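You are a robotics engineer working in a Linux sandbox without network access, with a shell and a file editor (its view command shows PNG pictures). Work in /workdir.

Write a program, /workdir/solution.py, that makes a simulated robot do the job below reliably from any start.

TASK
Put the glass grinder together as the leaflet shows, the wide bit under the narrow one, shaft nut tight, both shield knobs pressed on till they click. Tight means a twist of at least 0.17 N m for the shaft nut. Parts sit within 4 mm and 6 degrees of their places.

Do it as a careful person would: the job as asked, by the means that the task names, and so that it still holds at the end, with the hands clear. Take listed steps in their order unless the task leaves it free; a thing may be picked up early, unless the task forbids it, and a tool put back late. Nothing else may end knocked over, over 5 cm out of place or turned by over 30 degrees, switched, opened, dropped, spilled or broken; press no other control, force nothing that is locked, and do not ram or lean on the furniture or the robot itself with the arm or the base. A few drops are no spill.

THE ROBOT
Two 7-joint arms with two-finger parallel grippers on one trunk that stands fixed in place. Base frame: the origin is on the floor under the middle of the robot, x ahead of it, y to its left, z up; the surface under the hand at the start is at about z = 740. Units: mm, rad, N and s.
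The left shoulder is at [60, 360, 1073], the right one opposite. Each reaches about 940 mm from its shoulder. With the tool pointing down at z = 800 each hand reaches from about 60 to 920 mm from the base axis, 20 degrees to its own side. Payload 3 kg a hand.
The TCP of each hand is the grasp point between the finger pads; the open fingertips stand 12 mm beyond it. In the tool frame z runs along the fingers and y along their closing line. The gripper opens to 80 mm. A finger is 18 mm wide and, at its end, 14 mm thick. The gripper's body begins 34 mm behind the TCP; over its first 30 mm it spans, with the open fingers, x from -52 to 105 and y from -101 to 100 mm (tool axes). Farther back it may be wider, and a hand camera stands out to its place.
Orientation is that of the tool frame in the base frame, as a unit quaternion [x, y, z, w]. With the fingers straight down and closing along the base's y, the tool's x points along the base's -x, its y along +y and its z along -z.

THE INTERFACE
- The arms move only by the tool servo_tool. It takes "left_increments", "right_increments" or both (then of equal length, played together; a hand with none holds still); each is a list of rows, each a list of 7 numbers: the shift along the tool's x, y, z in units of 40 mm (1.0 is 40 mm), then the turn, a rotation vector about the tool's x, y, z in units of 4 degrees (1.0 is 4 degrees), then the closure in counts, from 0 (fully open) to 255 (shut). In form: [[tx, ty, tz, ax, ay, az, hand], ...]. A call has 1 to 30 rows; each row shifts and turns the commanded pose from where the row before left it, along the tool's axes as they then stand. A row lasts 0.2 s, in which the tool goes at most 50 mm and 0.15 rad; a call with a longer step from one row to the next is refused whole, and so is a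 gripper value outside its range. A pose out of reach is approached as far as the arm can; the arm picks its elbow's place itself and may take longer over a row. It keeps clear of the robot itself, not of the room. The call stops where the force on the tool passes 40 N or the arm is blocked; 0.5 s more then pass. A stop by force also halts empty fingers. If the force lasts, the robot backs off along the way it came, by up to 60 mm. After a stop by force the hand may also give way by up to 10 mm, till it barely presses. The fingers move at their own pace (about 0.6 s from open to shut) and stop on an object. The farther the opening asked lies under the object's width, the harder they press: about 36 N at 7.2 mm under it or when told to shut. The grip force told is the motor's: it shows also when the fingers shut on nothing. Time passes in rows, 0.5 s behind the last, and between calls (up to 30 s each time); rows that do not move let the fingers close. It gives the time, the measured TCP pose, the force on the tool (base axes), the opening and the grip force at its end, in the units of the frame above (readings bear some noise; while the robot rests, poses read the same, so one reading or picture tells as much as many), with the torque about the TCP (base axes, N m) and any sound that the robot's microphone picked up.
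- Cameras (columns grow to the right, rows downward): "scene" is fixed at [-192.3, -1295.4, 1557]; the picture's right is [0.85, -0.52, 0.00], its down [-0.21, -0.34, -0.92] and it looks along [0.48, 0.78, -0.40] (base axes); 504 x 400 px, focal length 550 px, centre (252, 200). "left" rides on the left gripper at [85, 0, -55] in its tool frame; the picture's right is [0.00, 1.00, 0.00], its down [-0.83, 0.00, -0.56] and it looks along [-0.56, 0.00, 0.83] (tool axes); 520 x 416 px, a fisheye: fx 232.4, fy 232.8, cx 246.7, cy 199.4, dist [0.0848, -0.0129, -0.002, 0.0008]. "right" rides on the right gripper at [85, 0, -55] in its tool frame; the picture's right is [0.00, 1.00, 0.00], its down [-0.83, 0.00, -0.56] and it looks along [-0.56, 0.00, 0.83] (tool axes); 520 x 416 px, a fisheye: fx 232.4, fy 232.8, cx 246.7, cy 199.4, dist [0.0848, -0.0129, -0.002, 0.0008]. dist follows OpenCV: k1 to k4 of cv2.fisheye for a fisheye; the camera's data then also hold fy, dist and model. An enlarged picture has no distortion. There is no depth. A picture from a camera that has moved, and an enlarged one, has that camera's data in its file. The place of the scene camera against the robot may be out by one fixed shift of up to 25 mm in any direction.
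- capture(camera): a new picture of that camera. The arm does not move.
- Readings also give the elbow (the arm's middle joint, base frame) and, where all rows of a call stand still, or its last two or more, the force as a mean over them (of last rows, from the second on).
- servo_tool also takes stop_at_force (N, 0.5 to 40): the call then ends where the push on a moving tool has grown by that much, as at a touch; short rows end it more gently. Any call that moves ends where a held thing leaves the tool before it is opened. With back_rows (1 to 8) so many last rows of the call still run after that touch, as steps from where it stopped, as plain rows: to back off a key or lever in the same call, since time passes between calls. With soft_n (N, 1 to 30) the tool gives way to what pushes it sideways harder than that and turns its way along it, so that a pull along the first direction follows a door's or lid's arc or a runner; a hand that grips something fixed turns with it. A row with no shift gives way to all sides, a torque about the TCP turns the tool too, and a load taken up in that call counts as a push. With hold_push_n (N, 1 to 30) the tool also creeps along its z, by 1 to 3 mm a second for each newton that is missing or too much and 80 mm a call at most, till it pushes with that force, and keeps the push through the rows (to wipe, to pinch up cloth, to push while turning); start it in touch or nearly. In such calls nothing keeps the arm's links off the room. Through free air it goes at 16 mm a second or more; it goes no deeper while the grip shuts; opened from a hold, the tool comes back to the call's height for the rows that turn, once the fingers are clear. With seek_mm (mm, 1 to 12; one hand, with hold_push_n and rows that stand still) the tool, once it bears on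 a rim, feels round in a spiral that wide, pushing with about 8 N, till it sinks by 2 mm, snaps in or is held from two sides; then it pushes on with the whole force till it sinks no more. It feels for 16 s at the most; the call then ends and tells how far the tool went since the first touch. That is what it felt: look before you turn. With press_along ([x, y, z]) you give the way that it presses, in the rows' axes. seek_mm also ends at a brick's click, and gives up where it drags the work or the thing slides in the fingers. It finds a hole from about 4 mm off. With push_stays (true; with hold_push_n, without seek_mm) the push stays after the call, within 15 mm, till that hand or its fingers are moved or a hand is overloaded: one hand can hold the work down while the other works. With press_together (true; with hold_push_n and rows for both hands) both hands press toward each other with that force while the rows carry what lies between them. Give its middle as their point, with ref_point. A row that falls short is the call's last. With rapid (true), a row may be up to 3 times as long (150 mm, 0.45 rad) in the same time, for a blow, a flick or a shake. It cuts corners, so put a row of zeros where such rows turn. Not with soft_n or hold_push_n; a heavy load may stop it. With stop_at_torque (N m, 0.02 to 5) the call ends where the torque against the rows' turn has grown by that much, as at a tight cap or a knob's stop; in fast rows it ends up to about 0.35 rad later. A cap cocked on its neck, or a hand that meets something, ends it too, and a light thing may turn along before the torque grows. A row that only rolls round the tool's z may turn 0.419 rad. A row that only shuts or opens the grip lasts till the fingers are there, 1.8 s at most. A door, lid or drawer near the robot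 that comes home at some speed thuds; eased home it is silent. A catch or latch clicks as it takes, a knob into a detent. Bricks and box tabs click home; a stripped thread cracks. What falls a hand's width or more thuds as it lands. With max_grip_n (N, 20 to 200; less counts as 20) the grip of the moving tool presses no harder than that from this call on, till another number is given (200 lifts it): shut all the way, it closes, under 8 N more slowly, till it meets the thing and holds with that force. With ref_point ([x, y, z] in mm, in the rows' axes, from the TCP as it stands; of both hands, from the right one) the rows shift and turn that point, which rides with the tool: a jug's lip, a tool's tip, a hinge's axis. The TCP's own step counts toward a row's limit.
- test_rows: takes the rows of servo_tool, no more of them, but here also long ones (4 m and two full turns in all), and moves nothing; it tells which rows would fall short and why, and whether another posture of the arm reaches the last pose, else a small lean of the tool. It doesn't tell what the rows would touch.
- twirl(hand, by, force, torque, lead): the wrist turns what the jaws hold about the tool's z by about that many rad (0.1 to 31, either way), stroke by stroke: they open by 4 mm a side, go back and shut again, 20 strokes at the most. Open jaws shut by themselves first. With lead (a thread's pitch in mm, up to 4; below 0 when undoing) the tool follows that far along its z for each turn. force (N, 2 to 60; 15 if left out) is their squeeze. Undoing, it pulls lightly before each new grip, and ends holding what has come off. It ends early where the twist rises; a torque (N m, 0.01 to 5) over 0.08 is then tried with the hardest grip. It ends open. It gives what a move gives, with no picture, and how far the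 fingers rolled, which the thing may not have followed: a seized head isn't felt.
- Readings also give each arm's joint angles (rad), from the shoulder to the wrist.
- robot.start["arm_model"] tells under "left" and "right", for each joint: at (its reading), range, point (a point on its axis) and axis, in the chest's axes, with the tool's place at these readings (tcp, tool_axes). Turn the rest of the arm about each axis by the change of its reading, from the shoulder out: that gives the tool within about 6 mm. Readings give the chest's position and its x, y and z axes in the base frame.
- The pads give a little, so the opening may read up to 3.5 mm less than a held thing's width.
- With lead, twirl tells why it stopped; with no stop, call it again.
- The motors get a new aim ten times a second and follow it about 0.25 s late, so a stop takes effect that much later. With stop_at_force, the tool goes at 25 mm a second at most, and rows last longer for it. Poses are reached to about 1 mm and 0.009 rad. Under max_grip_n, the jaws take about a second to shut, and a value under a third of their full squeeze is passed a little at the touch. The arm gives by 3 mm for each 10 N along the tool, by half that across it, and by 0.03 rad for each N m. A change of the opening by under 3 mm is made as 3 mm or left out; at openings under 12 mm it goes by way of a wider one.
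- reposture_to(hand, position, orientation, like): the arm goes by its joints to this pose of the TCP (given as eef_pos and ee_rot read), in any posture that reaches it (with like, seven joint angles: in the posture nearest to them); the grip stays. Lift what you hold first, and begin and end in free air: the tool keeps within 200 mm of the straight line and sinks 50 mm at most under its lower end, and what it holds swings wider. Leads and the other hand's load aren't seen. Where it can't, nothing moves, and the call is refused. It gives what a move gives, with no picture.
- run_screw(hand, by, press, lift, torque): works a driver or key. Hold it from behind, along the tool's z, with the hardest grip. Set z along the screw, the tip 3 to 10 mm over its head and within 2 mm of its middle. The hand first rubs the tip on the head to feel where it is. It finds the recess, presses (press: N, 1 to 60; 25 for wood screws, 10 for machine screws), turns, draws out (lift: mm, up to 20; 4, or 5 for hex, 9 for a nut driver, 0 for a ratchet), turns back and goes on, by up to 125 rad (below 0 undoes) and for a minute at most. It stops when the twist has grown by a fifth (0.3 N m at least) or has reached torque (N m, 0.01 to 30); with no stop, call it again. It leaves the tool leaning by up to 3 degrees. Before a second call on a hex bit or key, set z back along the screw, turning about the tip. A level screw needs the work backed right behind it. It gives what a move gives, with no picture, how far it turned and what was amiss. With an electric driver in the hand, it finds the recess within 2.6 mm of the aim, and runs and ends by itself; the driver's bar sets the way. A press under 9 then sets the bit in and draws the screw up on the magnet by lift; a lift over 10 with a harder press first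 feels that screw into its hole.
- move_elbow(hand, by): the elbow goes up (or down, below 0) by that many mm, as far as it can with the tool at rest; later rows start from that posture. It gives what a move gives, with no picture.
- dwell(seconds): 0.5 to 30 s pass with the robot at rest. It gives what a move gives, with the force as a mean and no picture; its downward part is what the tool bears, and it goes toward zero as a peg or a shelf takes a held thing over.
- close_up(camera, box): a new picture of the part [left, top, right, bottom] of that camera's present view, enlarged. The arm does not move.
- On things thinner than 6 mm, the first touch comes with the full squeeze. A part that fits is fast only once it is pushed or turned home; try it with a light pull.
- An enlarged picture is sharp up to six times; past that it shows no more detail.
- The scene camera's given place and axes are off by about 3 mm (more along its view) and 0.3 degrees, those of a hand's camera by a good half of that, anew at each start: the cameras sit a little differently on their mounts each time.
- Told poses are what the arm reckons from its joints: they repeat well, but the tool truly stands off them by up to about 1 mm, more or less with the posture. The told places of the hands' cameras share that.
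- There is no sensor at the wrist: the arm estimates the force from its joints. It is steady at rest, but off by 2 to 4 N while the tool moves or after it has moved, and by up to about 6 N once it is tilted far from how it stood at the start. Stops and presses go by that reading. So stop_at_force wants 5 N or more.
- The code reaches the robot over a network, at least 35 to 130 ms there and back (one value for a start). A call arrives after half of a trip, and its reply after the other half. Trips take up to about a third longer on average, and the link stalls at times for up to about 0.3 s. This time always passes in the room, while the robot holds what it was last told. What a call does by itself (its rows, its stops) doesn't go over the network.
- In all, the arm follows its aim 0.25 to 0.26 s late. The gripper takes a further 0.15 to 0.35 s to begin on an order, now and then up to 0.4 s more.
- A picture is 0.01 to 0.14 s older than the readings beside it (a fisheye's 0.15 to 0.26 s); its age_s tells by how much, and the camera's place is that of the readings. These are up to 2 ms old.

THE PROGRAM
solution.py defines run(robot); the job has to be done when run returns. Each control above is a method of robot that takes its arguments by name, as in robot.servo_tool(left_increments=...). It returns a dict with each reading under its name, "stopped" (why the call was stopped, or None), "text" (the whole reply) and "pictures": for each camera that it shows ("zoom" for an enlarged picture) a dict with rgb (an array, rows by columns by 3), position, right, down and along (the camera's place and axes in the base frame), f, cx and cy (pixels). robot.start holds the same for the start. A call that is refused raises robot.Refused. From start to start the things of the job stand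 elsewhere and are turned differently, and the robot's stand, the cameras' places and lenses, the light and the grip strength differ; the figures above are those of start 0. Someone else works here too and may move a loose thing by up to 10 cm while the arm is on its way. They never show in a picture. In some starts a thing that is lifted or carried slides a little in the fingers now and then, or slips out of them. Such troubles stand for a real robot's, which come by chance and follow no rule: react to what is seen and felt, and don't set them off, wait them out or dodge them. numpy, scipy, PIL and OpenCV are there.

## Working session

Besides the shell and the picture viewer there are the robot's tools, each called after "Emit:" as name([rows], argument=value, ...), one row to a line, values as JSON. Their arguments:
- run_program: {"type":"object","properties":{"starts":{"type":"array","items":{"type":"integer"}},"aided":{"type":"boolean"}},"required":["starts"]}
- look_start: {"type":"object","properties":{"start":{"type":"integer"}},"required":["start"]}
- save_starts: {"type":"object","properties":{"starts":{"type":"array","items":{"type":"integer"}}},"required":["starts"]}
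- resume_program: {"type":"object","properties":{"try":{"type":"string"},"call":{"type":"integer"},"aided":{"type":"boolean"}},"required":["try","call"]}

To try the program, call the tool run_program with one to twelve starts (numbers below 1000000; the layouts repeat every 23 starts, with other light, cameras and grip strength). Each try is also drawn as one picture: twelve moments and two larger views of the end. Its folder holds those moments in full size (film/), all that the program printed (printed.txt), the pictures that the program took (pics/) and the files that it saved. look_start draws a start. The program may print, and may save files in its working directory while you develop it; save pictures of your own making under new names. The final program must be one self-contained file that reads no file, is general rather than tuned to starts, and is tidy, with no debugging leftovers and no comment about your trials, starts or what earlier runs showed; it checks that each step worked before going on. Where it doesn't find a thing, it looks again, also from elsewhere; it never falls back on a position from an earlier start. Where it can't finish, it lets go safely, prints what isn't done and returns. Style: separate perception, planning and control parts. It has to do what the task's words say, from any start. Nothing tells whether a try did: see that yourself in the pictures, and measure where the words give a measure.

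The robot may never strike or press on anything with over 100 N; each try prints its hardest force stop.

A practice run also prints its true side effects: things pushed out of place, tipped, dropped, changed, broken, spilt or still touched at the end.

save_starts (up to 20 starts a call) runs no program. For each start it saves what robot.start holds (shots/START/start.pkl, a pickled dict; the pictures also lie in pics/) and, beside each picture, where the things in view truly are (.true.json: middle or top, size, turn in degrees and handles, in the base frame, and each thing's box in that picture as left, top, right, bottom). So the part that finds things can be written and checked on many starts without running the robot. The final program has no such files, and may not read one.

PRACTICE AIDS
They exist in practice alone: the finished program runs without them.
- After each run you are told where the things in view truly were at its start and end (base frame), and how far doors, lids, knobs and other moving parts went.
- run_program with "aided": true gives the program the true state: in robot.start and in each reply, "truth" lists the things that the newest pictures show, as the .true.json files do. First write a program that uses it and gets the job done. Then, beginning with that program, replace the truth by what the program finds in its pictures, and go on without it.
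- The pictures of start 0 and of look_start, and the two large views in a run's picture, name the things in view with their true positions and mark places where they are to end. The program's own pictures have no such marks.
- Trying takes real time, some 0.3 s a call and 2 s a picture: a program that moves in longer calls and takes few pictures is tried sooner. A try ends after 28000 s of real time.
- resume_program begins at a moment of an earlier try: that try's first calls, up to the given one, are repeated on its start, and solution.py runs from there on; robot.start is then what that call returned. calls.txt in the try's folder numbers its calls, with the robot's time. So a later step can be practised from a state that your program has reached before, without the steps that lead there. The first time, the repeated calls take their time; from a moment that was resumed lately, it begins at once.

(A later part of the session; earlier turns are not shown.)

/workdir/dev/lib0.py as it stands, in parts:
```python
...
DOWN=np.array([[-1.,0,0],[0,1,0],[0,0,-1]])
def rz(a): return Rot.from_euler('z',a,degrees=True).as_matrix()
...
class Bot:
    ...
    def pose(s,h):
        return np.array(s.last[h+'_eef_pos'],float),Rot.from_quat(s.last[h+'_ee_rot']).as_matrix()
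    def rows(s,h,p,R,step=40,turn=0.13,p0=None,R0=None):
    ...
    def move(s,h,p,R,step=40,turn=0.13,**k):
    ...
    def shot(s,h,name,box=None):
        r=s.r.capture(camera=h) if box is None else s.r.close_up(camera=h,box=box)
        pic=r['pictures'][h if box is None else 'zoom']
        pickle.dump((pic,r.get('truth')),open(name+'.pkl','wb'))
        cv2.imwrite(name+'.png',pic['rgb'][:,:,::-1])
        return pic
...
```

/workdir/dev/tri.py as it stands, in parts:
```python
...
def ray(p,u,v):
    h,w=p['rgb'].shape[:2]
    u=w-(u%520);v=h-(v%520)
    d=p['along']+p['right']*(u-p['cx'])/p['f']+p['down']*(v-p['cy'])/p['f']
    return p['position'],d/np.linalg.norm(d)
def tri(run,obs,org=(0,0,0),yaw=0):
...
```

```bash
mkdir -p /workdir/src && cd /workdir/src && cat > geom.py <<'E'
import itertools
import math
from dataclasses import dataclass, field

import cv2
import numpy as np
from scipy.spatial.transform import Rotation

# ======================================================================
# GEOMETRY: poses are 4 x 4 matrices in mm; angles are in degrees
# ======================================================================

X, Y, Z = np.eye(3)


def shift(x=0.0, y=0.0, z=0.0):
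    pose = np.eye(4)
    pose[:3, 3] = x, y, z
    return pose


def turn(axis, degrees):
    pose = np.eye(4)
    pose[:3, :3] = cv2.Rodrigues(np.asarray(axis, float) * math.radians(degrees))[0]
    return pose


def frame(rotation, origin):
    pose = np.eye(4)
    pose[:3, :3], pose[:3, 3] = rotation, origin
    return pose


def inverse(pose):
    return frame(pose[:3, :3].T, -pose[:3, :3].T @ pose[:3, 3])


def moved(pose, offset):
    return frame(pose[:3, :3], pose[:3, 3] + offset)


def carry(pose, points):
    return np.asarray(points, float) @ pose[:3, :3].T + pose[:3, 3]


def unit(vectors):
    vectors = np.asarray(vectors, float)
    return vectors / (np.linalg.norm(vectors, axis=-1, keepdims=True) + 1e-12)


def length(vector):
    return float(np.linalg.norm(vector))


def rotvec(rotation):
    return Rotation.from_matrix(rotation).as_rotvec()


def nudged(pose, step, about):
    """The pose shifted by step[:3] and turned by the rotation vector step[3:] about a point."""
    rotation = cv2.Rodrigues(np.asarray(step[3:], float))[0]
    return frame(rotation @ pose[:3, :3], about + rotation @ (pose[:3, 3] - about) + step[:3])


def angle_between(a, b):
    return math.degrees(math.acos(np.clip(np.dot(unit(a), unit(b)), -1.0, 1.0)))


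def gap(a, b):
    """Distance and angle between two poses."""
    cosine = (np.trace(a[:3, :3].T @ b[:3, :3]) - 1) / 2
    return length(a[:3, 3] - b[:3, 3]), math.degrees(math.acos(np.clip(cosine, -1.0, 1.0)))


def between(a, b, share):
    rotation = a[:3, :3] @ cv2.Rodrigues(rotvec(a[:3, :3].T @ b[:3, :3]) * share)[0]
    return frame(rotation, a[:3, 3] + share * (b[:3, 3] - a[:3, 3]))


def heading(vector):
    return math.degrees(math.atan2(vector[1], vector[0]))


def flat_pose(x, y, z, yaw):
    return shift(x, y, z) @ turn(Z, yaw)


class Shape:
    """A rigid body of boxes and turned pieces: its edges for the cameras, its bulk for the planner."""

    def __init__(self, spacing):
        self.spacing = spacing
        self.boxes = np.zeros((0, 2, 3))
        self.rods = np.zeros((0, 5))
        self.skin = np.zeros((0, 3))
        # Edge samples: point, tangent, the two face normals, radius, side of a round flank, weight.
        self.edges = np.zeros((0, 15))

    def _add_edges(self, points, tangent, first, second, radius=0.0, side=0.0, weight=1.0):
        rows = np.zeros((len(points), 15))
        rows[:, 0:3], rows[:, 3:6], rows[:, 6:9], rows[:, 9:12] = points, tangent, first, second
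        rows[:, 12:] = radius, side, weight
        if weight > 0:
            self.edges = np.vstack([self.edges, rows])

    def _along(self, a, b):
        count = max(2, round(length(np.subtract(b, a)) / self.spacing))
        return np.array(a) + np.outer((np.arange(count) + 0.5) / count, np.subtract(b, a))

    def line(self, a, b, first, second, weight=1.0):
        self._add_edges(self._along(a, b), unit(np.subtract(b, a)), first, second, weight=weight)
        return self

    def box(self, xs, ys, zs, rounding=0.0, weight=1.0, foot=0.5):
        """A box between the given bounds; foot weighs the edges on which it stands."""
        low, high = np.sort(np.array([xs, ys, zs], float), axis=1).T
        self.boxes = np.vstack([self.boxes, [[low, high]]])
        ends = (low + rounding, high - rounding)
        for axis in range(3):
            i, j = (axis + 1) % 3, (axis + 2) % 3
            for si, sj in itertools.product((0, 1), repeat=2):
                a = np.zeros(3)
                a[i], a[j] = ends[si][i], ends[sj][j]
                b = a.copy()
                a[axis], b[axis] = ends[0][axis], ends[1][axis]
                first, second = np.eye(3)[i] * (2 * si - 1), np.eye(3)[j] * (2 * sj - 1)
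                share = foot if first[2] + second[2] < 0 else 1.0
                self._add_edges(self._along(a, b), np.eye(3)[axis], first, second, rounding, 0, weight * share)
        ticks = [np.linspace(a, b, math.ceil((b - a) / (2 * self.spacing + 2)) + 1) for a, b in zip(low, high)]
        grid = np.stack(np.meshgrid(*ticks), -1).reshape(-1, 3)
        self.skin = np.vstack([self.skin, grid[((grid == low) | (grid == high)).any(1)]])
        return self

    def circle(self, radius, z, first=(0, 1), second=(-1, 0), at=(0, 0), weight=1.0):
        """A round edge between two faces, whose normals are given as (outward, upward)."""
        count = max(12, round(2 * math.pi * radius / self.spacing))
        angles = (np.arange(count) + 0.5) * 2 * math.pi / count
        out = np.stack([np.cos(angles), np.sin(angles), 0 * angles], 1)
        self._add_edges(out * radius + (*at, z), np.cross(Z, out), out * first[0] + Z * first[1],
                        out * second[0] + Z * second[1], weight=weight)
        return self

    def turned(self, profile, at=(0, 0), weight=1.0, foot=0.5):
        """A body of revolution; the profile of (radius, z) runs outward, upward and then inward."""
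        profile = np.array(profile, float)
        steps = np.diff(profile, axis=0)
        normals = unit(np.stack([steps[:, 1], -steps[:, 0]], 1))
        for k in range(1, len(profile) - 1):
            share = foot if profile[k, 1] == profile[:, 1].min() else 1.0
            self.circle(*profile[k], normals[k - 1], normals[k], at, weight * share)
        for (r0, z0), (r1, z1) in zip(profile[:-1], profile[1:]):
            if z1 <= z0:
                continue
            self.rods = np.vstack([self.rods, [*at, min(r0, r1), z0, z1]])
            if r0 == r1:
                for side in (-1, 1):
                    self._add_edges(self._along((*at, z0), (*at, z1)), Z, 0, 0, r0, side, weight)
            ring = np.linspace(0, 2 * math.pi, max(8, round(r0 * 1.5)), endpoint=False)
            for share in np.linspace(0, 1, math.ceil((z1 - z0) / 5) + 1):
                r, z = r0 + share * (r1 - r0), z0 + share * (z1 - z0)
                self.skin = np.vstack([self.skin, np.stack([r * np.cos(ring), r * np.sin(ring), 0 * ring], 1) + (*at, z)])
        return self

    def hides(self, points, eye, lead=2.0):
        """For each point (own frame): does this body stand between it and the eye?"""
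        way = eye - points
        far = np.linalg.norm(way, axis=1, keepdims=True)
        way = way / far + 1e-9
        hidden = np.zeros(len(points), bool)
        if len(self.boxes):
            a = (self.boxes[None, :, 0] + 0.45 - points[:, None]) / way[:, None]
            b = (self.boxes[None, :, 1] - 0.45 - points[:, None]) / way[:, None]
            enter, leave = np.minimum(a, b).max(2), np.maximum(a, b).min(2)
            hidden |= (np.maximum(enter, lead) < np.minimum(leave, far)).any(1)
        if len(self.rods):
            offset = points[:, None, :2] - self.rods[None, :, :2]
            slope = (way[:, :2] ** 2).sum(1, keepdims=True) + 1e-12
            middle = -(offset * way[:, None, :2]).sum(2) / slope
            square = middle ** 2 - ((offset ** 2).sum(2) - (self.rods[:, 2] - 0.3) ** 2) / slope
            half = np.sqrt(np.maximum(square, 0))
            a = (self.rods[None, :, 3] - points[:, 2:]) / way[:, 2:]
            b = (self.rods[None, :, 4] - points[:, 2:]) / way[:, 2:]
            enter = np.maximum(middle - half, np.minimum(a, b))
            leave = np.minimum(middle + half, np.maximum(a, b))
            hidden |= (np.maximum(enter, lead) < np.minimum(leave, far)).any(1)
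        return hidden

    def outline(self, eye):
        """Edges that face the eye (own frame): points, tangents, weights, which are silhouettes, indices."""
        point, tangent, first, second = (self.edges[:, k:k + 3] for k in (0, 3, 6, 9))
        radius, side, weight = self.edges[:, 12:].T
        look = eye - point
        across = look - tangent * (look * tangent).sum(1, keepdims=True)
        sideways = unit(np.cross(tangent, look))
        ridge = unit(first + second)
        facing = np.stack([(first * unit(look)).sum(1), (second * unit(look)).sum(1)])
        flank = side != 0
        contour = flank | (facing.min(0) < 0.05)
        sign = np.where(flank, side, np.sign((sideways * ridge).sum(1)))
        sine = np.clip(radius / (np.linalg.norm(across, axis=1) + 1e-9), 0, 1)[:, None]
        grazing = sideways * sign[:, None] * np.sqrt(1 - sine ** 2) + unit(across) * sine
        point = point + radius[:, None] * np.where(contour[:, None], grazing, ridge)
        weight = weight * np.where(contour, 1.0, 1 / (1 + 2 * radius) ** 2)
        weight = weight * np.clip(np.linalg.norm(across, axis=1) / np.linalg.norm(look, axis=1) * 3, 0, 1)
        keep = np.flatnonzero(flank | (facing.max(0) > 0.05))
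        return point[keep], tangent[keep], weight[keep], contour[keep], keep
E
cat > ../dev/pmodels.py <<'E'
import sys; sys.path.insert(0,'/workdir/src')
from geom import *
S=(-1,1)
def housing(p):
    s=Shape(2.5)
    h=p['h']
    s.box((-p['hx'],p['hx']),(-p['hy'],p['hy']),(0,h),p['hr'],foot=0.1)
    s.turned([(0,h),(p['cr'],h),(p['cr'],p['cz']),(p['sr'],p['cz']),(p['sr'],p['sz']),(p['tr'],p['sz']+.01),(p['tr'],p['tz']-p['tc']),(p['tr']-p['tc'],p['tz']),(0,p['tz'])])
    for a in S:
        s.turned([(0,h),(p['kr'],h),(p['kr'],p['kz']),(p['ki']+p['kc'],p['kz']),(p['ki'],p['kz']-p['kc']),(p['ki'],h)],(a*p['kx'],0))
        for b in S:
            s.box((a*p['l1a'],a*p['l1b']),(b*p['l1c'],b*p['l1d']),(h,p['lz']),p['lr'])
            s.box((a*p['l2a'],a*p['l2b']),(b*p['l2c'],b*p['l2d']),(h,p['lz']),p['lr'])
            s.box((a*p['nx']+b*p['g'],a*p['nx']+b*p['go']),(p['ny0'],p['ny1']),(h,p['wz']),p['wr'])
        s.box((-p['wx'],p['wx']),(p['wy']+a*p['g'],p['wy']+a*p['go']),(h,p['wz']),p['wr'])
    return s
def tray(p):
    s=Shape(2.0)
    x,y,h,w,f=p['x'],p['y'],p['h'],p['w'],p['f']
    s.box((-x,x),(-y,y),(0,f),0.3,weight=0.3)
    s.turned([(0,f),(p['hr'],f),(p['hr'],p['hz']),(p['hi'],p['hz']),(p['hi'],f)])
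    for a in S:
        s.box((a*x,a*(x-w)),(-y,y),(f,h),p['wr'])
        s.box((-x+w,x-w),(a*y,a*(y-w)),(f,h),p['wr'])
        for b in S:
            s.turned([(0,f),(p['pr'],f),(p['pr'],p['pz']),(p['qr'],p['pz']),(p['qr'],p['qz']-p['qc']),(p['qr']-p['qc'],p['qz']),(0,p['qz'])],(a*p['px'],b*p['py']))
            s.box((-p['ox'],p['ox']),(a*p['cy']+b*p['iy'],a*p['cy']+b*p['oy']),(f,p['kz']),p['kr'])
            s.box((b*p['ix'],b*p['ox']),(a*p['cy']-p['iy'],a*p['cy']+p['iy']),(f,p['kz']),p['kr'])
    return s
def grid(p):
    s=Shape(2.0)
    x0,x1,y,t=p['x0'],p['x1'],p['y'],p['t']
    nx,ny=p['nx'],p['ny']
    s.box((nx,x1-p['rw']),(-y,y),(0,t),0)
    for a in S:
        s.box((x0,nx),(a*ny,a*y),(0,t),0)
        s.circle(p['r1'],p['hz'],at=(p['h1'],a*p['hy']))
        s.circle(p['r2'],p['hz'],at=(p['h2'],a*p['hy2']))
    s.box((x1-p['rw'],x1),(-y,y),(0,p['h']),p['rr'])
    return s
def shield(p):
    s=Shape(2.5)
    s.box((-p['x'],p['x']),(-p['y'],p['y']),(0,p['t']),0)
    s.box((-p['hx'],p['hx']),(-p['hy'],p['hy']),(p['t'],p['h']),p['hr'])
    for a in S: s.circle(p['r'],p['t'],at=(a*p['kx'],0))
    return s
E
cat > ../dev/ba.py <<'E'
import sys,pickle,glob,os; sys.path.insert(0,'/workdir/src')
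from geom import *
np.set_printoptions(precision=2,suppress=True,linewidth=170)
class V:
    def __init__(s,pic,hand,name=''):
        s.hand=hand;s.name=name;s.rgb=pic['rgb'];s.f=pic['f'];s.c=np.array([pic['cx'],pic['cy']])
        Rm=np.stack([pic['right'],pic['down'],pic['along']],1)
        s.told=frame(Rotation.from_matrix(Rm).as_matrix(),pic['position'])
        I=cv2.GaussianBlur(np.log(s.rgb.astype(np.float32)+20),(0,0),0.9)
        s.gx=cv2.Scharr(I,-1,1,0)/32;s.gy=cv2.Scharr(I,-1,0,1)/32
    def proj(s,P,cal):
        Q=carry(inverse(s.told@cal),P); return Q[:,:2]/Q[:,2:]*s.f+s.c-0.5
def measure(v,uv,n,reach):
    st=np.arange(-reach-1,reach+2,dtype=float);t=np.stack([-n[:,1],n[:,0]],1)
    g=0;h=0
    for o in(-2,0,2):
        q=(uv[:,None]+st[None,:,None]*n[:,None]+o*t[:,None]).astype(np.float32)
        gx=cv2.remap(v.gx,q,None,cv2.INTER_LINEAR);gy=cv2.remap(v.gy,q,None,cv2.INTER_LINEAR)
        g=g+gx*n[:,None,:1]+gy*n[:,None,1:];h=h+gx*t[:,None,:1]+gy*t[:,None,1:]
    m=np.linalg.norm(g,axis=2)/3;k=np.linalg.norm(h,axis=2)/3
    mid=m[:,1:-1];pk=(mid>=m[:,:-2])&(mid>m[:,2:])&(mid>2*k[:,1:-1])&(mid>0.015)
    sc=pk*np.sqrt(mid)*np.exp(-st[1:-1]**2/(2*(reach*0.6)**2))
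    j=sc.argmax(1);i=np.arange(len(j));a,b,c=m[i,j],m[i,j+1],m[i,j+2]
    return st[j+1]+0.5*(a-c)/(a-2*b+c-1e-9),np.where(sc[i,j]>0,b,0)
def calm(c): return nudged(np.eye(4),c,np.zeros(3))
def visible(shape,pose,v,cal,others=()):
    eye=carry(inverse(pose),(v.told@cal)[:3,3])
    P,T,w,con,idx=shape.outline(eye)
    W=carry(pose,P);uv=v.proj(W,cal)
    ok=(uv>4).all(1)&(uv<np.array(v.rgb.shape[1::-1])-5).all(1)&~shape.hides(P,eye)
    for sh,po in others: ok&=~sh.hides(carry(inverse(po),W),carry(inverse(po),(v.told@cal)[:3,3]))
    return P[ok],T[ok],w[ok],idx[ok]
def pts(shape,pose,v,cal,idx):
    P,T,w,con,i2=shape.outline(carry(inverse(pose),(v.told@cal)[:3,3]))
    F=np.full((len(shape.edges),3),np.nan);F[i2]=P
    return carry(pose,F[idx])
def ba(objs,cals,reaches,free_cal=True,vsig=0.25):
    # obj: dict(build,p,free,pose,views,sig)
    for v in sum([o['views'] for o in objs],[]):
        if not hasattr(v,'d'): v.d=np.zeros(6)
    vs=list({id(v):v for o in objs for v in o['views']}.values())
    groups=sorted({(v.hand,)+tuple(np.round(v.told[:3,3]/2)) for v in vs})
    for it,reach in enumerate(reaches):
        hands=sorted(cals);n=6*len(hands);g0=n;n+=3*len(groups)
        for o in objs: o['i']=n;n+=6+len(o['free'])
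        A=np.zeros((n,n));b=np.zeros(n);rs=[]
        for o in objs:
            sh=o['build'](o['p']);dsh=[]
            for k in o['free']:
                for e in(1e-3,-1e-3):
                    q=dict(o['p']);q[k]+=e;s2=o['build'](q)
                    if len(s2.edges)==len(sh.edges):break
                dsh.append((s2,e))
            for v in o['views']:
                cal=calm(cals[v.hand]); cam=v.told@cal
                P,T,w,idx=visible(sh,o['pose'],v,cal)
                if len(P)<5: continue
                W=carry(o['pose'],P);uv=v.proj(W,cal)
                t=unit(v.proj(carry(o['pose'],P+0.01*T),cal)-uv);nn=np.stack([-t[:,1],t[:,0]],1)
                px=v.f/np.linalg.norm(W-cam[:3,3],axis=1).mean()
                r=max(2,int(round(reach*px)))
                d,st=measure(v,uv,nn,r)
                JP=np.stack([((v.proj(W+0.01*e,cal)-uv)*nn).sum(1)/0.01 for e in np.eye(3)],1)
                J=np.zeros((len(P),n));h=6*hands.index(v.hand)
                Rc=cam[:3,:3]
                J[:,h:h+3]=-JP@Rc;J[:,h+3:h+6]=-np.cross(W-cam[:3,3],JP)@Rc
                gi=g0+3*groups.index((v.hand,)+tuple(np.round(v.told[:3,3]/2)));J[:,gi:gi+3]=-JP
                i=o['i'];J[:,i:i+3]=JP;J[:,i+3:i+6]=np.cross(W-o['pose'][:3,3],JP)
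                for k,(s2,e) in enumerate(dsh): J[:,i+6+k]=np.nan_to_num(((pts(s2,o['pose'],v,cal,idx)-W)*JP).sum(1)/e)
                J[:,i+6:]=np.clip(J[:,i+6:],-3*px,3*px)
                ww=w*(st/(st+0.05))/(1+(d/(0.35*r))**2)*0.3
                A+=J.T@(J*ww[:,None]);b+=J.T@(ww*d);rs+=list(d[(st>0)&(w>.5)])
        for k,hn in enumerate(hands):
            pr=1/np.array([2,2,4,.004,.004,.004])**2 if free_cal else np.full(6,1e12)
            A[6*k:6*k+6,6*k:6*k+6]+=np.diag(pr);b[6*k:6*k+6]-=pr*cals[hn]*free_cal
        for k,g in enumerate(groups):
            v=[v for v in vs if (v.hand,)+tuple(np.round(v.told[:3,3]/2))==g][0]
            A[g0+3*k:g0+3*k+3,g0+3*k:g0+3*k+3]+=np.eye(3)/vsig**2;b[g0+3*k:g0+3*k+3]-=v.d[:3]/vsig**2
        for o in objs:
            i=o['i'];pr=1/np.array(o.get('sig',[9,9,.05,.0005,.0005,.1]))**2
            A[i:i+6,i:i+6]+=np.diag(pr)
            if 'z' in o: b[i+2]-=pr[2]*(o['pose'][2,3]-o['z'])
            for k in range(len(o['free'])): A[i+6+k,i+6+k]+=4
        x=np.linalg.solve(A,b)
        for k,hn in enumerate(hands): cals[hn]=cals[hn]+x[6*k:6*k+6]
        newg=[]
        for k,g in enumerate(groups):
            for v in [v for v in vs if (v.hand,)+tuple(np.round(v.told[:3,3]/2))==g]: newg.append((v,x[g0+3*k:g0+3*k+3]))
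        for v,dx in newg: v.d[:3]+=dx;v.told[:3,3]+=dx
        groups=sorted({(v.hand,)+tuple(np.round(v.told[:3,3]/2)) for v in vs})
        for o in objs:
            i=o['i'];o['pose']=nudged(o['pose'],x[i:i+6],o['pose'][:3,3])
            for k,nm in enumerate(o['free']): o['p'][nm]+=x[i+6+k]
    print('median res px',np.median(np.abs(rs)),{h:(c[:3],np.degrees(c[3:])) for h,c in cals.items()})
    for o in objs: print(o['build'].__name__,o['pose'][:3,3],round(heading(o['pose'][:3,0]),2),{k:round(float(o['p'][k]),2) for k in o['free']})
def draw(o,v,cals,scale=2):
    cal=calm(cals[v.hand]);sh=o['build'](o['p']);P,T,w,idx=visible(sh,o['pose'],v,cal)
    im=cv2.resize((255*(v.rgb[:,:,::-1]/255.)**0.7).astype(np.uint8),None,fx=scale,fy=scale,interpolation=cv2.INTER_CUBIC)
    for (a,b),ww in zip((v.proj(carry(o['pose'],P),cal)+0.5)*scale,w): cv2.circle(im,(int(a),int(b)),1,(0,0,255) if ww>.4 else (0,255,0),-1)
    return im[::-1,::-1]
def load(run,pat,hand): return [V(pickle.load(open(f,'rb'))[0],hand,os.path.basename(f)[:-4]) for f in sorted(glob.glob(f'/workdir/runs/{run}/{pat}.pkl'))]
E
cd ../dev; cat > fit1.py <<'E'
from ba import *
from pmodels import *
r='005_start0'
H=dict(build=housing,p=dict(h=70,hx=120,hy=95,hr=3,cr=6,cz=87,sr=4,sz=138,tr=3.9,tz=150,tc=0.8,kr=10,kz=95,ki=6.5,kc=1,kx=105,l1a=91,l1b=95,l1c=52,l1d=72,l2a=67,l2b=87,l2c=76,l2d=80,lz=77,lr=1.5,nx=101,g=2,go=5,ny0=18,ny1=82,wz=84,wr=1,wx=84,wy=88),free=[],pose=flat_pose(665,190,740,-1),views=load(r,'H*','left'),z=740)
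T=dict(build=tray,p=dict(x=90,y=75,h=24,w=3,f=3,wr=.3,hr=10.5,hz=16,hi=7,pr=5,pz=24,qr=2.8,qz=30,qc=.8,px=67,py=52,ox=15.5,ix=12.5,cy=22.5,iy=8.5,oy=11.5,kz=12,kr=1),free=[],pose=flat_pose(564,450,740,41),views=load(r,'T*','left'),z=740)
G=dict(build=grid,p=dict(x0=-44.5,x1=44.5,y=75,t=5,nx=-28.5,ny=34,rw=3,h=17,rr=1,r1=3.4,r2=3.4,hz=4.5,h1=23,h2=-5,hy=52,hy2=52),free=[],pose=flat_pose(765,392,740,8),views=load(r,'G*','left'),z=740)
Sh=dict(build=shield,p=dict(x=120,y=40,t=4,hx=30,hy=6,h=20,hr=1.5,r=4,kx=105),free=[],pose=flat_pose(563,656,740,3),views=load(r,'S*','left'),z=740)
objs=[H,T,G,Sh];cals={'left':np.zeros(6)}
ba(objs,cals,[6,6,5,4,3,3,2])
for o in objs: o['free']=[k for k in o['p'] if k not in('hr' if o is not T else '','lr','wr','kr' if o is T else '','rr','tc','qc')]
ba(objs,cals,[3,3,3,2.5,2,2,1.5,1.5,1,1,1,.7,.7,.5,.5])
pickle.dump((objs,cals),open('fit1.pk','wb'))
print([ (v.name,v.d[:3]) for o in objs for v in o['views'] if '_' not in v.name])
g=lambda o,n:draw(o,[v for v in o['views'] if v.name==n][0],cals)
cv2.imwrite('/tmp/l1.png',np.vstack([np.hstack([g(H,'H2_0'),g(H,'H1_4')]),np.hstack([g(T,'T1'),g(G,'G1_0')])]))
E
time python3 fit1.py
```

```text
median res px 1.1145598294280379 {'left': (array([-1.92,  0.74, -0.92]), array([ 0.67,  0.06, -0.33]))}
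housing [664.54 188.21 739.99] -0.4 {}
tray [565.54 450.76 740.16] 41.51 {}
grid [766.65 391.7  739.76] 8.14 {}
shield [564.36 656.94 740.05] 3.08 {}
median res px 0.37850436609833066 {'left': (array([-1.46, -1.4 ,  1.59]), array([ 0.44, -0.09, -0.18]))}
housing [665.68 186.47 740.  ] -0.71 {'h': 66.22, 'hx': 120.21, 'hy': 92.47, 'cr': 6.29, 'cz': 82.99, 'sr': 3.93, 'sz': 137.45, 'tr': 3.98, 'tz': 147.65, 'kr': 9.58, 'kz': 90.16, 'ki': 6.89, 'kc': 1.26, 'kx': 105.91, 'l1a': 91.93, 'l1b': 95.54, 'l1c': 55.07, 'l1d': 75.21, 'l2a': 68.05, 'l2b': 88.46, 'l2c': 77.16, 'l2d': 79.94, 'lz': 73.27, 'nx': 102.64, 'g': 1.84, 'go': 5.42, 'ny0': 17.94, 'ny1': 80.96, 'wz': 79.75, 'wx': 84.06, 'wy': 90.14}
tray [565.09 450.27 740.01] 41.53 {'x': 89.26, 'y': 74.38, 'h': 24.28, 'w': 3.02, 'f': 4.1, 'hr': 10.85, 'hz': 14.2, 'hi': 7.27, 'pr': 5.41, 'pz': 24.51, 'qr': 2.95, 'qz': 29.87, 'px': 67.39, 'py': 51.55, 'ox': 15.53, 'ix': 12.49, 'cy': 22.65, 'iy': 8.62, 'oy': 11.38, 'kz': 10.4}
grid [765.34 391.92 740.  ] 8.0 {'x0': -43.76, 'x1': 41.95, 'y': 73.21, 't': 3.79, 'nx': -27.8, 'ny': 33.79, 'rw': 2.7, 'h': 16.3, 'r1': 3.64, 'r2': 3.26, 'hz': 3.97, 'h1': 23.48, 'h2': -4.52, 'hy': 51.58, 'hy2': 51.74}
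shield [563.85 656.73 740.01] 2.87 {'x': 119.27, 'y': 39.62, 't': 3.47, 'hx': 29.66, 'hy': 5.87, 'h': 19.55, 'r': 3.91, 'kx': 106.3}
[('H0', array([ 0.45,  0.71, -0.04])), ('H1', array([ 0.37, -0.36,  0.43])), ('H2', array([-0.21, -0.45, -0.4 ])), ('H3', array([-0.31, -0.13,  0.2 ])), ('H4', array([-0.42, -0.59, -0.35])), ('H5', array([ 0.02, -0.09,  0.08])), ('T0', array([-0.11, -0.13,  0.35])), ('T1', array([-0.2 ,  0.27, -0.02])), ('T2', array([-0.4 , -0.19, -0.16])), ('T3', array([-0.09,  0.08, -0.5 ])), ('G0', array([0.26, 0.11, 0.65])), ('G1', array([-0.62,  0.14, -0.46])), ('G2', array([ 0.07, -0.49, -0.2 ])), ('G3', array([0.16, 0.4 , 0.01])), ('S0', array([ 0.33, -0.34,  0.46])), ('S1', array([-0.32,  0.28, -0.06])), ('S2', array([ 0.02,  0.04, -0.33])), ('S3', array([-0.03,  0.03, -0.45]))]
real	0m36.209s
user	1m4.520s
sys	0m1.226s
```

View /tmp/l1.png

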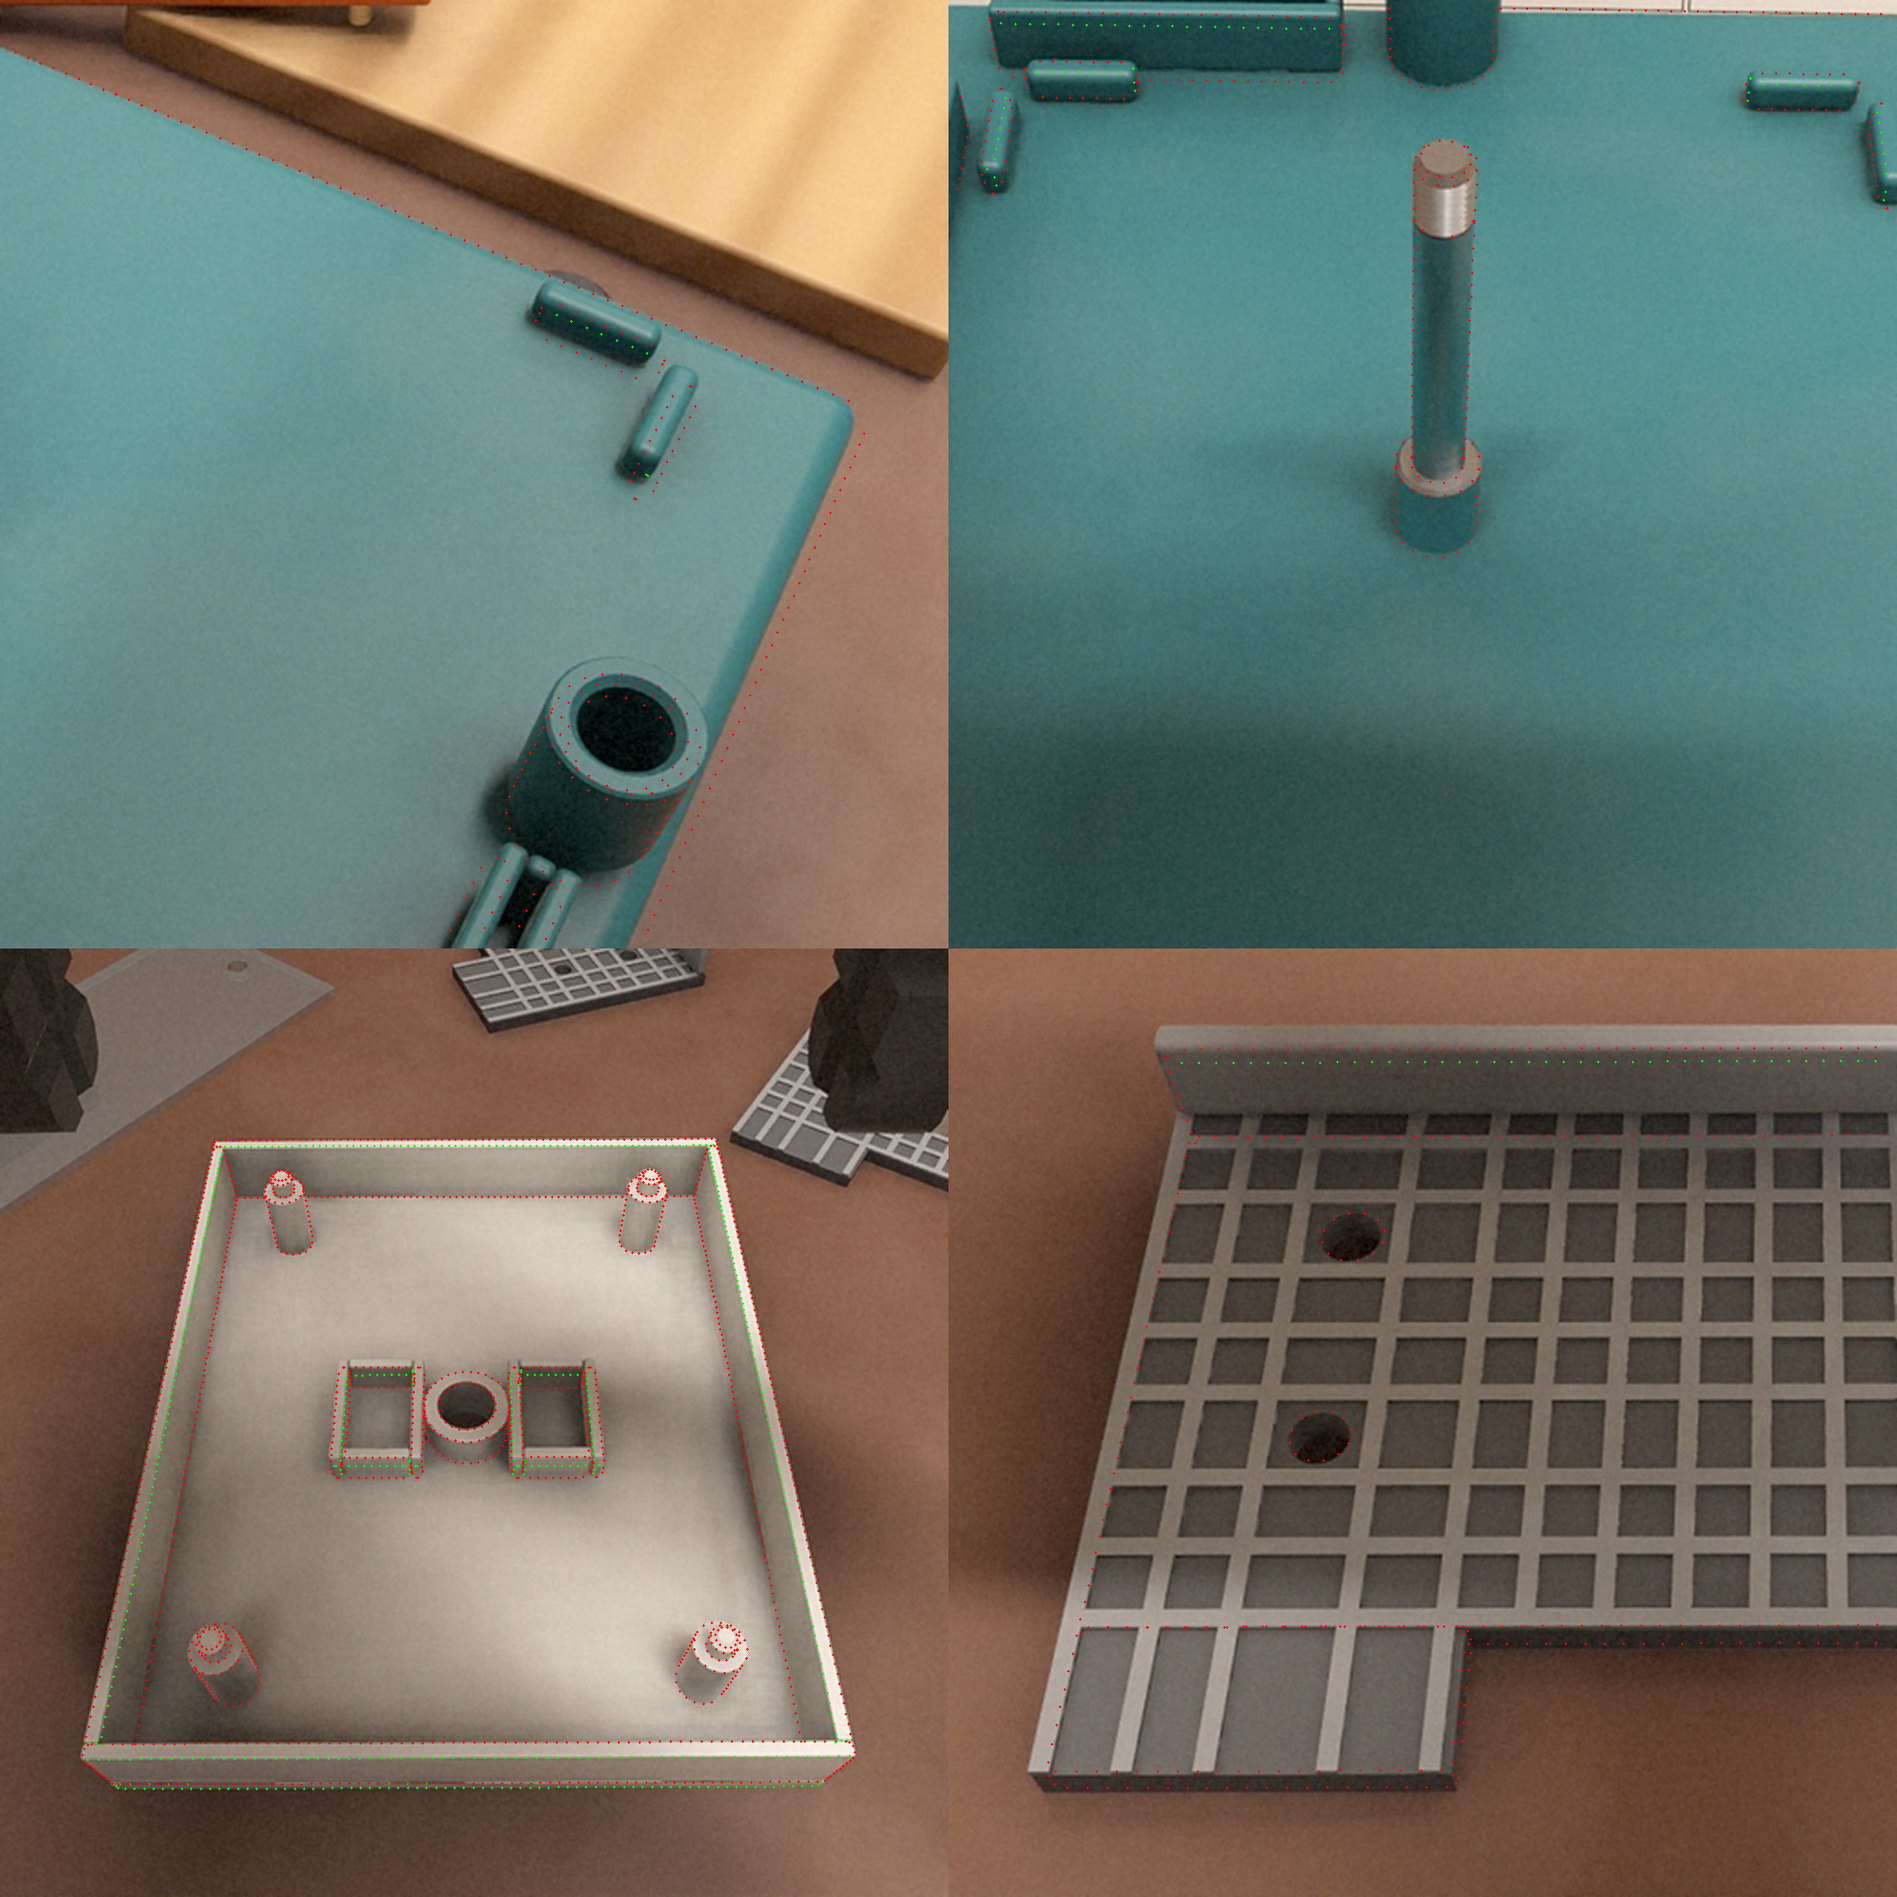

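```bash
cd /workdir/dev && cat > e1.py <<'E'
def run(robot):
    np.set_printoptions(precision=2,suppress=True,linewidth=170)
    b=Bot(robot)
    def P(r,h='left'): return np.array(r[h+'_eef_pos'])
    def camtool(r,h='left',key='zoom'):
        p=r['pictures'][key];R=Rot.from_quat(b.last[h+'_ee_rot']).as_matrix()
        return R.T@(p['position']-P(b.last,h))
    T=np.array([564,450,755.])
    for az in (0,60):
        b.look('left',T,rz(az)@DOWN,220)
        print('end of move',P(b.last),b.last['clock'])
        prev=None
        for k in range(5):
            r=robot.close_up(camera='left',box=[203,156,290,243]);p=r['pictures']['zoom']
            g=cv2.cvtColor(p['rgb'],cv2.COLOR_RGB2GRAY).astype(np.float32)
            sh=cv2.phaseCorrelate(cv2.GaussianBlur(prev,(0,0),2),cv2.GaussianBlur(g,(0,0),2),cv2.createHanningWindow(g.shape[::-1],cv2.CV_32F))[0] if prev is not None else (0,0)
            prev=g
            print(p['position'],p['along']*1000,p['age_s'],np.array(sh),p['f'],p['cx'],p['cy'],list(r.keys()) if k==0 and az==0 else '')
        b.last=robot.dwell(seconds=0.5);print('dwell',P(b.last),camtool(r))
    print('zero rows')
    for k in range(4):
        b.last=robot.servo_tool(left_increments=[[0,0,0,0,0,0,0]]);print(P(b.last),b.last['left_ee_rot'])
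    for st in (0.2,0.5,-0.2,-0.5):
        print('steps',st);p0,R=b.pose('left')
        for k in range(6):
            b.last=robot.servo_tool(left_increments=[[st/40,0,0,0,0,0,0]]);print(R.T@(P(b.last)-p0),end=' ')
        b.last=robot.dwell(seconds=1);print('->',R.T@(P(b.last)-p0))
    print('z steps');p0,R=b.pose('left')
    for k in range(6):
        b.last=robot.servo_tool(left_increments=[[0,0,10/40,0,0,0,0]]);print(R.T@(P(b.last)-p0),end=' ')
    print()
    for k in range(6):
        b.last=robot.servo_tool(left_increments=[[0,0,-10/40,0,0,0,0]]);print(R.T@(P(b.last)-p0),end=' ')
    print()
    print(robot.test_rows(left_increments=[[-10,0,0,0,0,0,0],[-10,0,0,0,0,0,0]]))
    print(robot.test_rows(left_increments=[[0,0,0,0,0,40,0],[0,0,0,0,0,40,0]])['text'])
    print(robot.test_rows(left_increments=[[0,0,-1,0,0,-40,0]])['text'])
    print(robot.test_rows(left_increments=[[0,0,-1,0,0,0,0]]))
    b.move('left',(500,300,1050),DOWN)
    r=robot.reposture_to(hand='left',position=[500,400,1050],orientation=[0,1,0,0],like=[0.8,0,-0.8,2,0,1,0]);print(r['text'])
E
cat lib0.py e1.py > ../solution.py
```

```text
(no output)
```

Emit:
run_program(starts=[0], aided=true)

```text
start 0: the program ran to its end; ended at 51 s after 64 calls; force stops 0; side effects: none; picture: runs/007_start0/film.png
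truly, at the start (base frame, mm): grinder housing middle [665.0, 190.0, 815.0], turned -1.0 degrees; water tray middle [564.0, 450.0, 755.0], turned 41.0 degrees; work grid middle [765.0, 392.0, 748.0], turned 8.0 degrees; work grid middle [780.0, 605.0, 748.0], turned -29.0 degrees; shaft seal middle [400.0, 170.0, 744.0], turned -33.0 degrees; wide grinding bit middle [585.0, -269.0, 752.0], turned 155.0 degrees; narrow grinding bit middle [544.0, -246.0, 750.0], turned 91.0 degrees; wick sponge middle [805.0, -13.0, 761.0], turned -162.0 degrees; filler block middle [744.0, -119.0, 752.0], turned 79.0 degrees; straight fence middle [700.0, 13.0, 759.0], turned -161.0 degrees; wide splash guard middle [856.0, -191.0, 794.0], turned 3.0 degrees; narrow splash guard middle [850.0, -101.0, 794.0], turned 3.0 degrees; shield post middle [673.0, -129.0, 818.0], turned -91.0 degrees; narrow splash guard middle [853.0, -146.0, 794.0], turned 3.0 degrees; shield post middle [672.0, -184.0, 818.0], turned -91.0 degrees; eye shield middle [563.0, 656.0, 750.0], turned -177.0 degrees
truly, at the end (base frame, mm): grinder housing middle [665.0, 190.0, 815.0], turned -1.0 degrees; water tray middle [564.0, 450.0, 755.0], turned 41.0 degrees; work grid middle [765.0, 392.0, 748.0], turned 8.0 degrees; work grid middle [780.0, 605.0, 748.0], turned -29.0 degrees; shaft seal middle [400.0, 170.0, 744.0], turned -33.0 degrees; wide grinding bit middle [585.0, -269.0, 752.0], turned 155.0 degrees; narrow grinding bit middle [544.0, -246.0, 750.0], turned 91.0 degrees; wick sponge middle [805.0, -13.0, 761.0], turned -162.0 degrees; filler block middle [744.0, -119.0, 752.0], turned 79.0 degrees; straight fence middle [700.0, 13.0, 759.0], turned -161.0 degrees; wide splash guard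 middle [856.0, -191.0, 794.0], turned 3.0 degrees; narrow splash guard middle [850.0, -101.0, 794.0], turned 3.0 degrees; shield post middle [673.0, -129.0, 818.0], turned -91.0 degrees; narrow splash guard middle [853.0, -146.0, 794.0], turned 3.0 degrees; shield post middle [672.0, -184.0, 818.0], turned -91.0 degrees; eye shield middle [563.0, 656.0, 750.0], turned -177.0 degrees
': [24.0, 24.0, 8.0], 'yaw': -33.0, 'tilt': 0, 'foot_top_z': [740.0, 747.0]}, {'name': 'wide grinding bit', 'centre': [585.0, -269.0, 752.0], 'size': [25.0, 25.0, 25.0], 'yaw': 155.0, 'tilt': 0, 'foot_top_z': [740.0, 765.0]}, {'name': 'narrow grinding bit', 'centre': [544.0, -246.0, 750.0], 'size': [17.0, 17.0, 20.0], 'yaw': 91.0, 'tilt': 0, 'foot_top_z': [740.0, 760.0]}, {'name': 'wick sponge', 'centre': [805.0, -13.0, 761.0], 'size': [24.0, 16.0, 42.0], 'yaw': -162.0, 'tilt': 0, 'foot_top_z': [740.0, 782.0]}, {'name': 'filler block', 'centre': [744.0, -119.0, 752.0], 'size': [24.0, 16.0, 25.0], 'yaw': 79.0, 'tilt': 90, 'foot_top_z': [740.0, 764.0]}, {'name': 'straight fence', 'centre': [700.0, 13.0, 759.0], 'size': [110.0, 12.0, 24.0], 'yaw': -161.0, 'tilt': 10, 'foot_top_z': [738.0, 781.0]}, {'name': 'wide splash guard', 'centre': [856.0, -191.0, 794.0], 'size': [160.0, 3.0, 85.0], 'yaw': 3.0, 'tilt': 2, 'foot_top_z': [752.0, 837.0]}, {'name': 'narrow splash guard', 'centre': [850.0, -101.0, 794.0], 'size': [56.0, 3.0, 85.0], 'yaw': 3.0, 'tilt': 2, 'foot_top_z': [752.0, 837.0]}, {'name': 'shield post', 'centre': [673.0, -129.0, 818.0], 'size': [18.0, 18.0, 128.0], 'yaw': -91.0, 'tilt': 0, 'foot_top_z': [754.0, 882.0]}, {'name': 'narrow splash guard', 'centre': [853.0, -146.0, 794.0], 'size': [56.0, 3.0, 85.0], 'yaw': 3.0, 'tilt': 2, 'foot_top_z': [752.0, 837.0]}, {'name': 'shield post', 'centre':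 [672.0, -184.0, 818.0], 'size': [18.0, 18.0, 128.0], 'yaw': -91.0, 'tilt': 0, 'foot_top_z': [754.0, 882.0]}, {'name': 'eye shield', 'centre': [563.0, 656.0, 750.0], 'size': [240.0, 80.0, 20.0], 'yaw': -177.0, 'tilt': 0, 'foot_top_z': [740.0, 760.0]}], 'pictures': {}}
left err [0.5 0.7 0.5] 0.16 q [0.202, -0.284, -0.065, 2.436, -0.024, 0.991, 0.152] F [-0.6, 1.0, 0.6]
clock: 50.9
left_eef_pos: [500.1, 400.2, 1049.8]
left_ee_rot: [0.0, 1.0, -0.001, -0.002]
left_ft_force: [-1.1, 0.8, 1.5]
left_moment: [-0.03, 0.13, 0.03]
left_grip_width: 80.1
left_finger_force: 0.0
left_joint angles: [0.38, -0.323, -0.452, 2.44, -0.162, 1.004, 0.037]
left_elbow: [46.0, 405.1, 1395.9]
right_eef_pos: [516.0, -212.3, 1077.5]
right_ee_rot: [-0.001, 1.0, 0.0, 0.0]
right_ft_force: [-1.2, 0.1, -0.6]
right_moment: [-0.05, -0.18, 0.0]
right_grip_width: 80.1
right_finger_force: 0.0
right_joint angles: [0.185, -0.209, 0.122, 2.286, 0.028, 1.063, 0.29]
right_elbow: [71.9, -347.0, 1399.0]
chest position: [0.0, 0.1, 1073.0]
chest axes: [[1.0, 0.0001, 0.0], [-0.0001, 1.0, 0.0], [0.0, 0.0, 1.0]]
```

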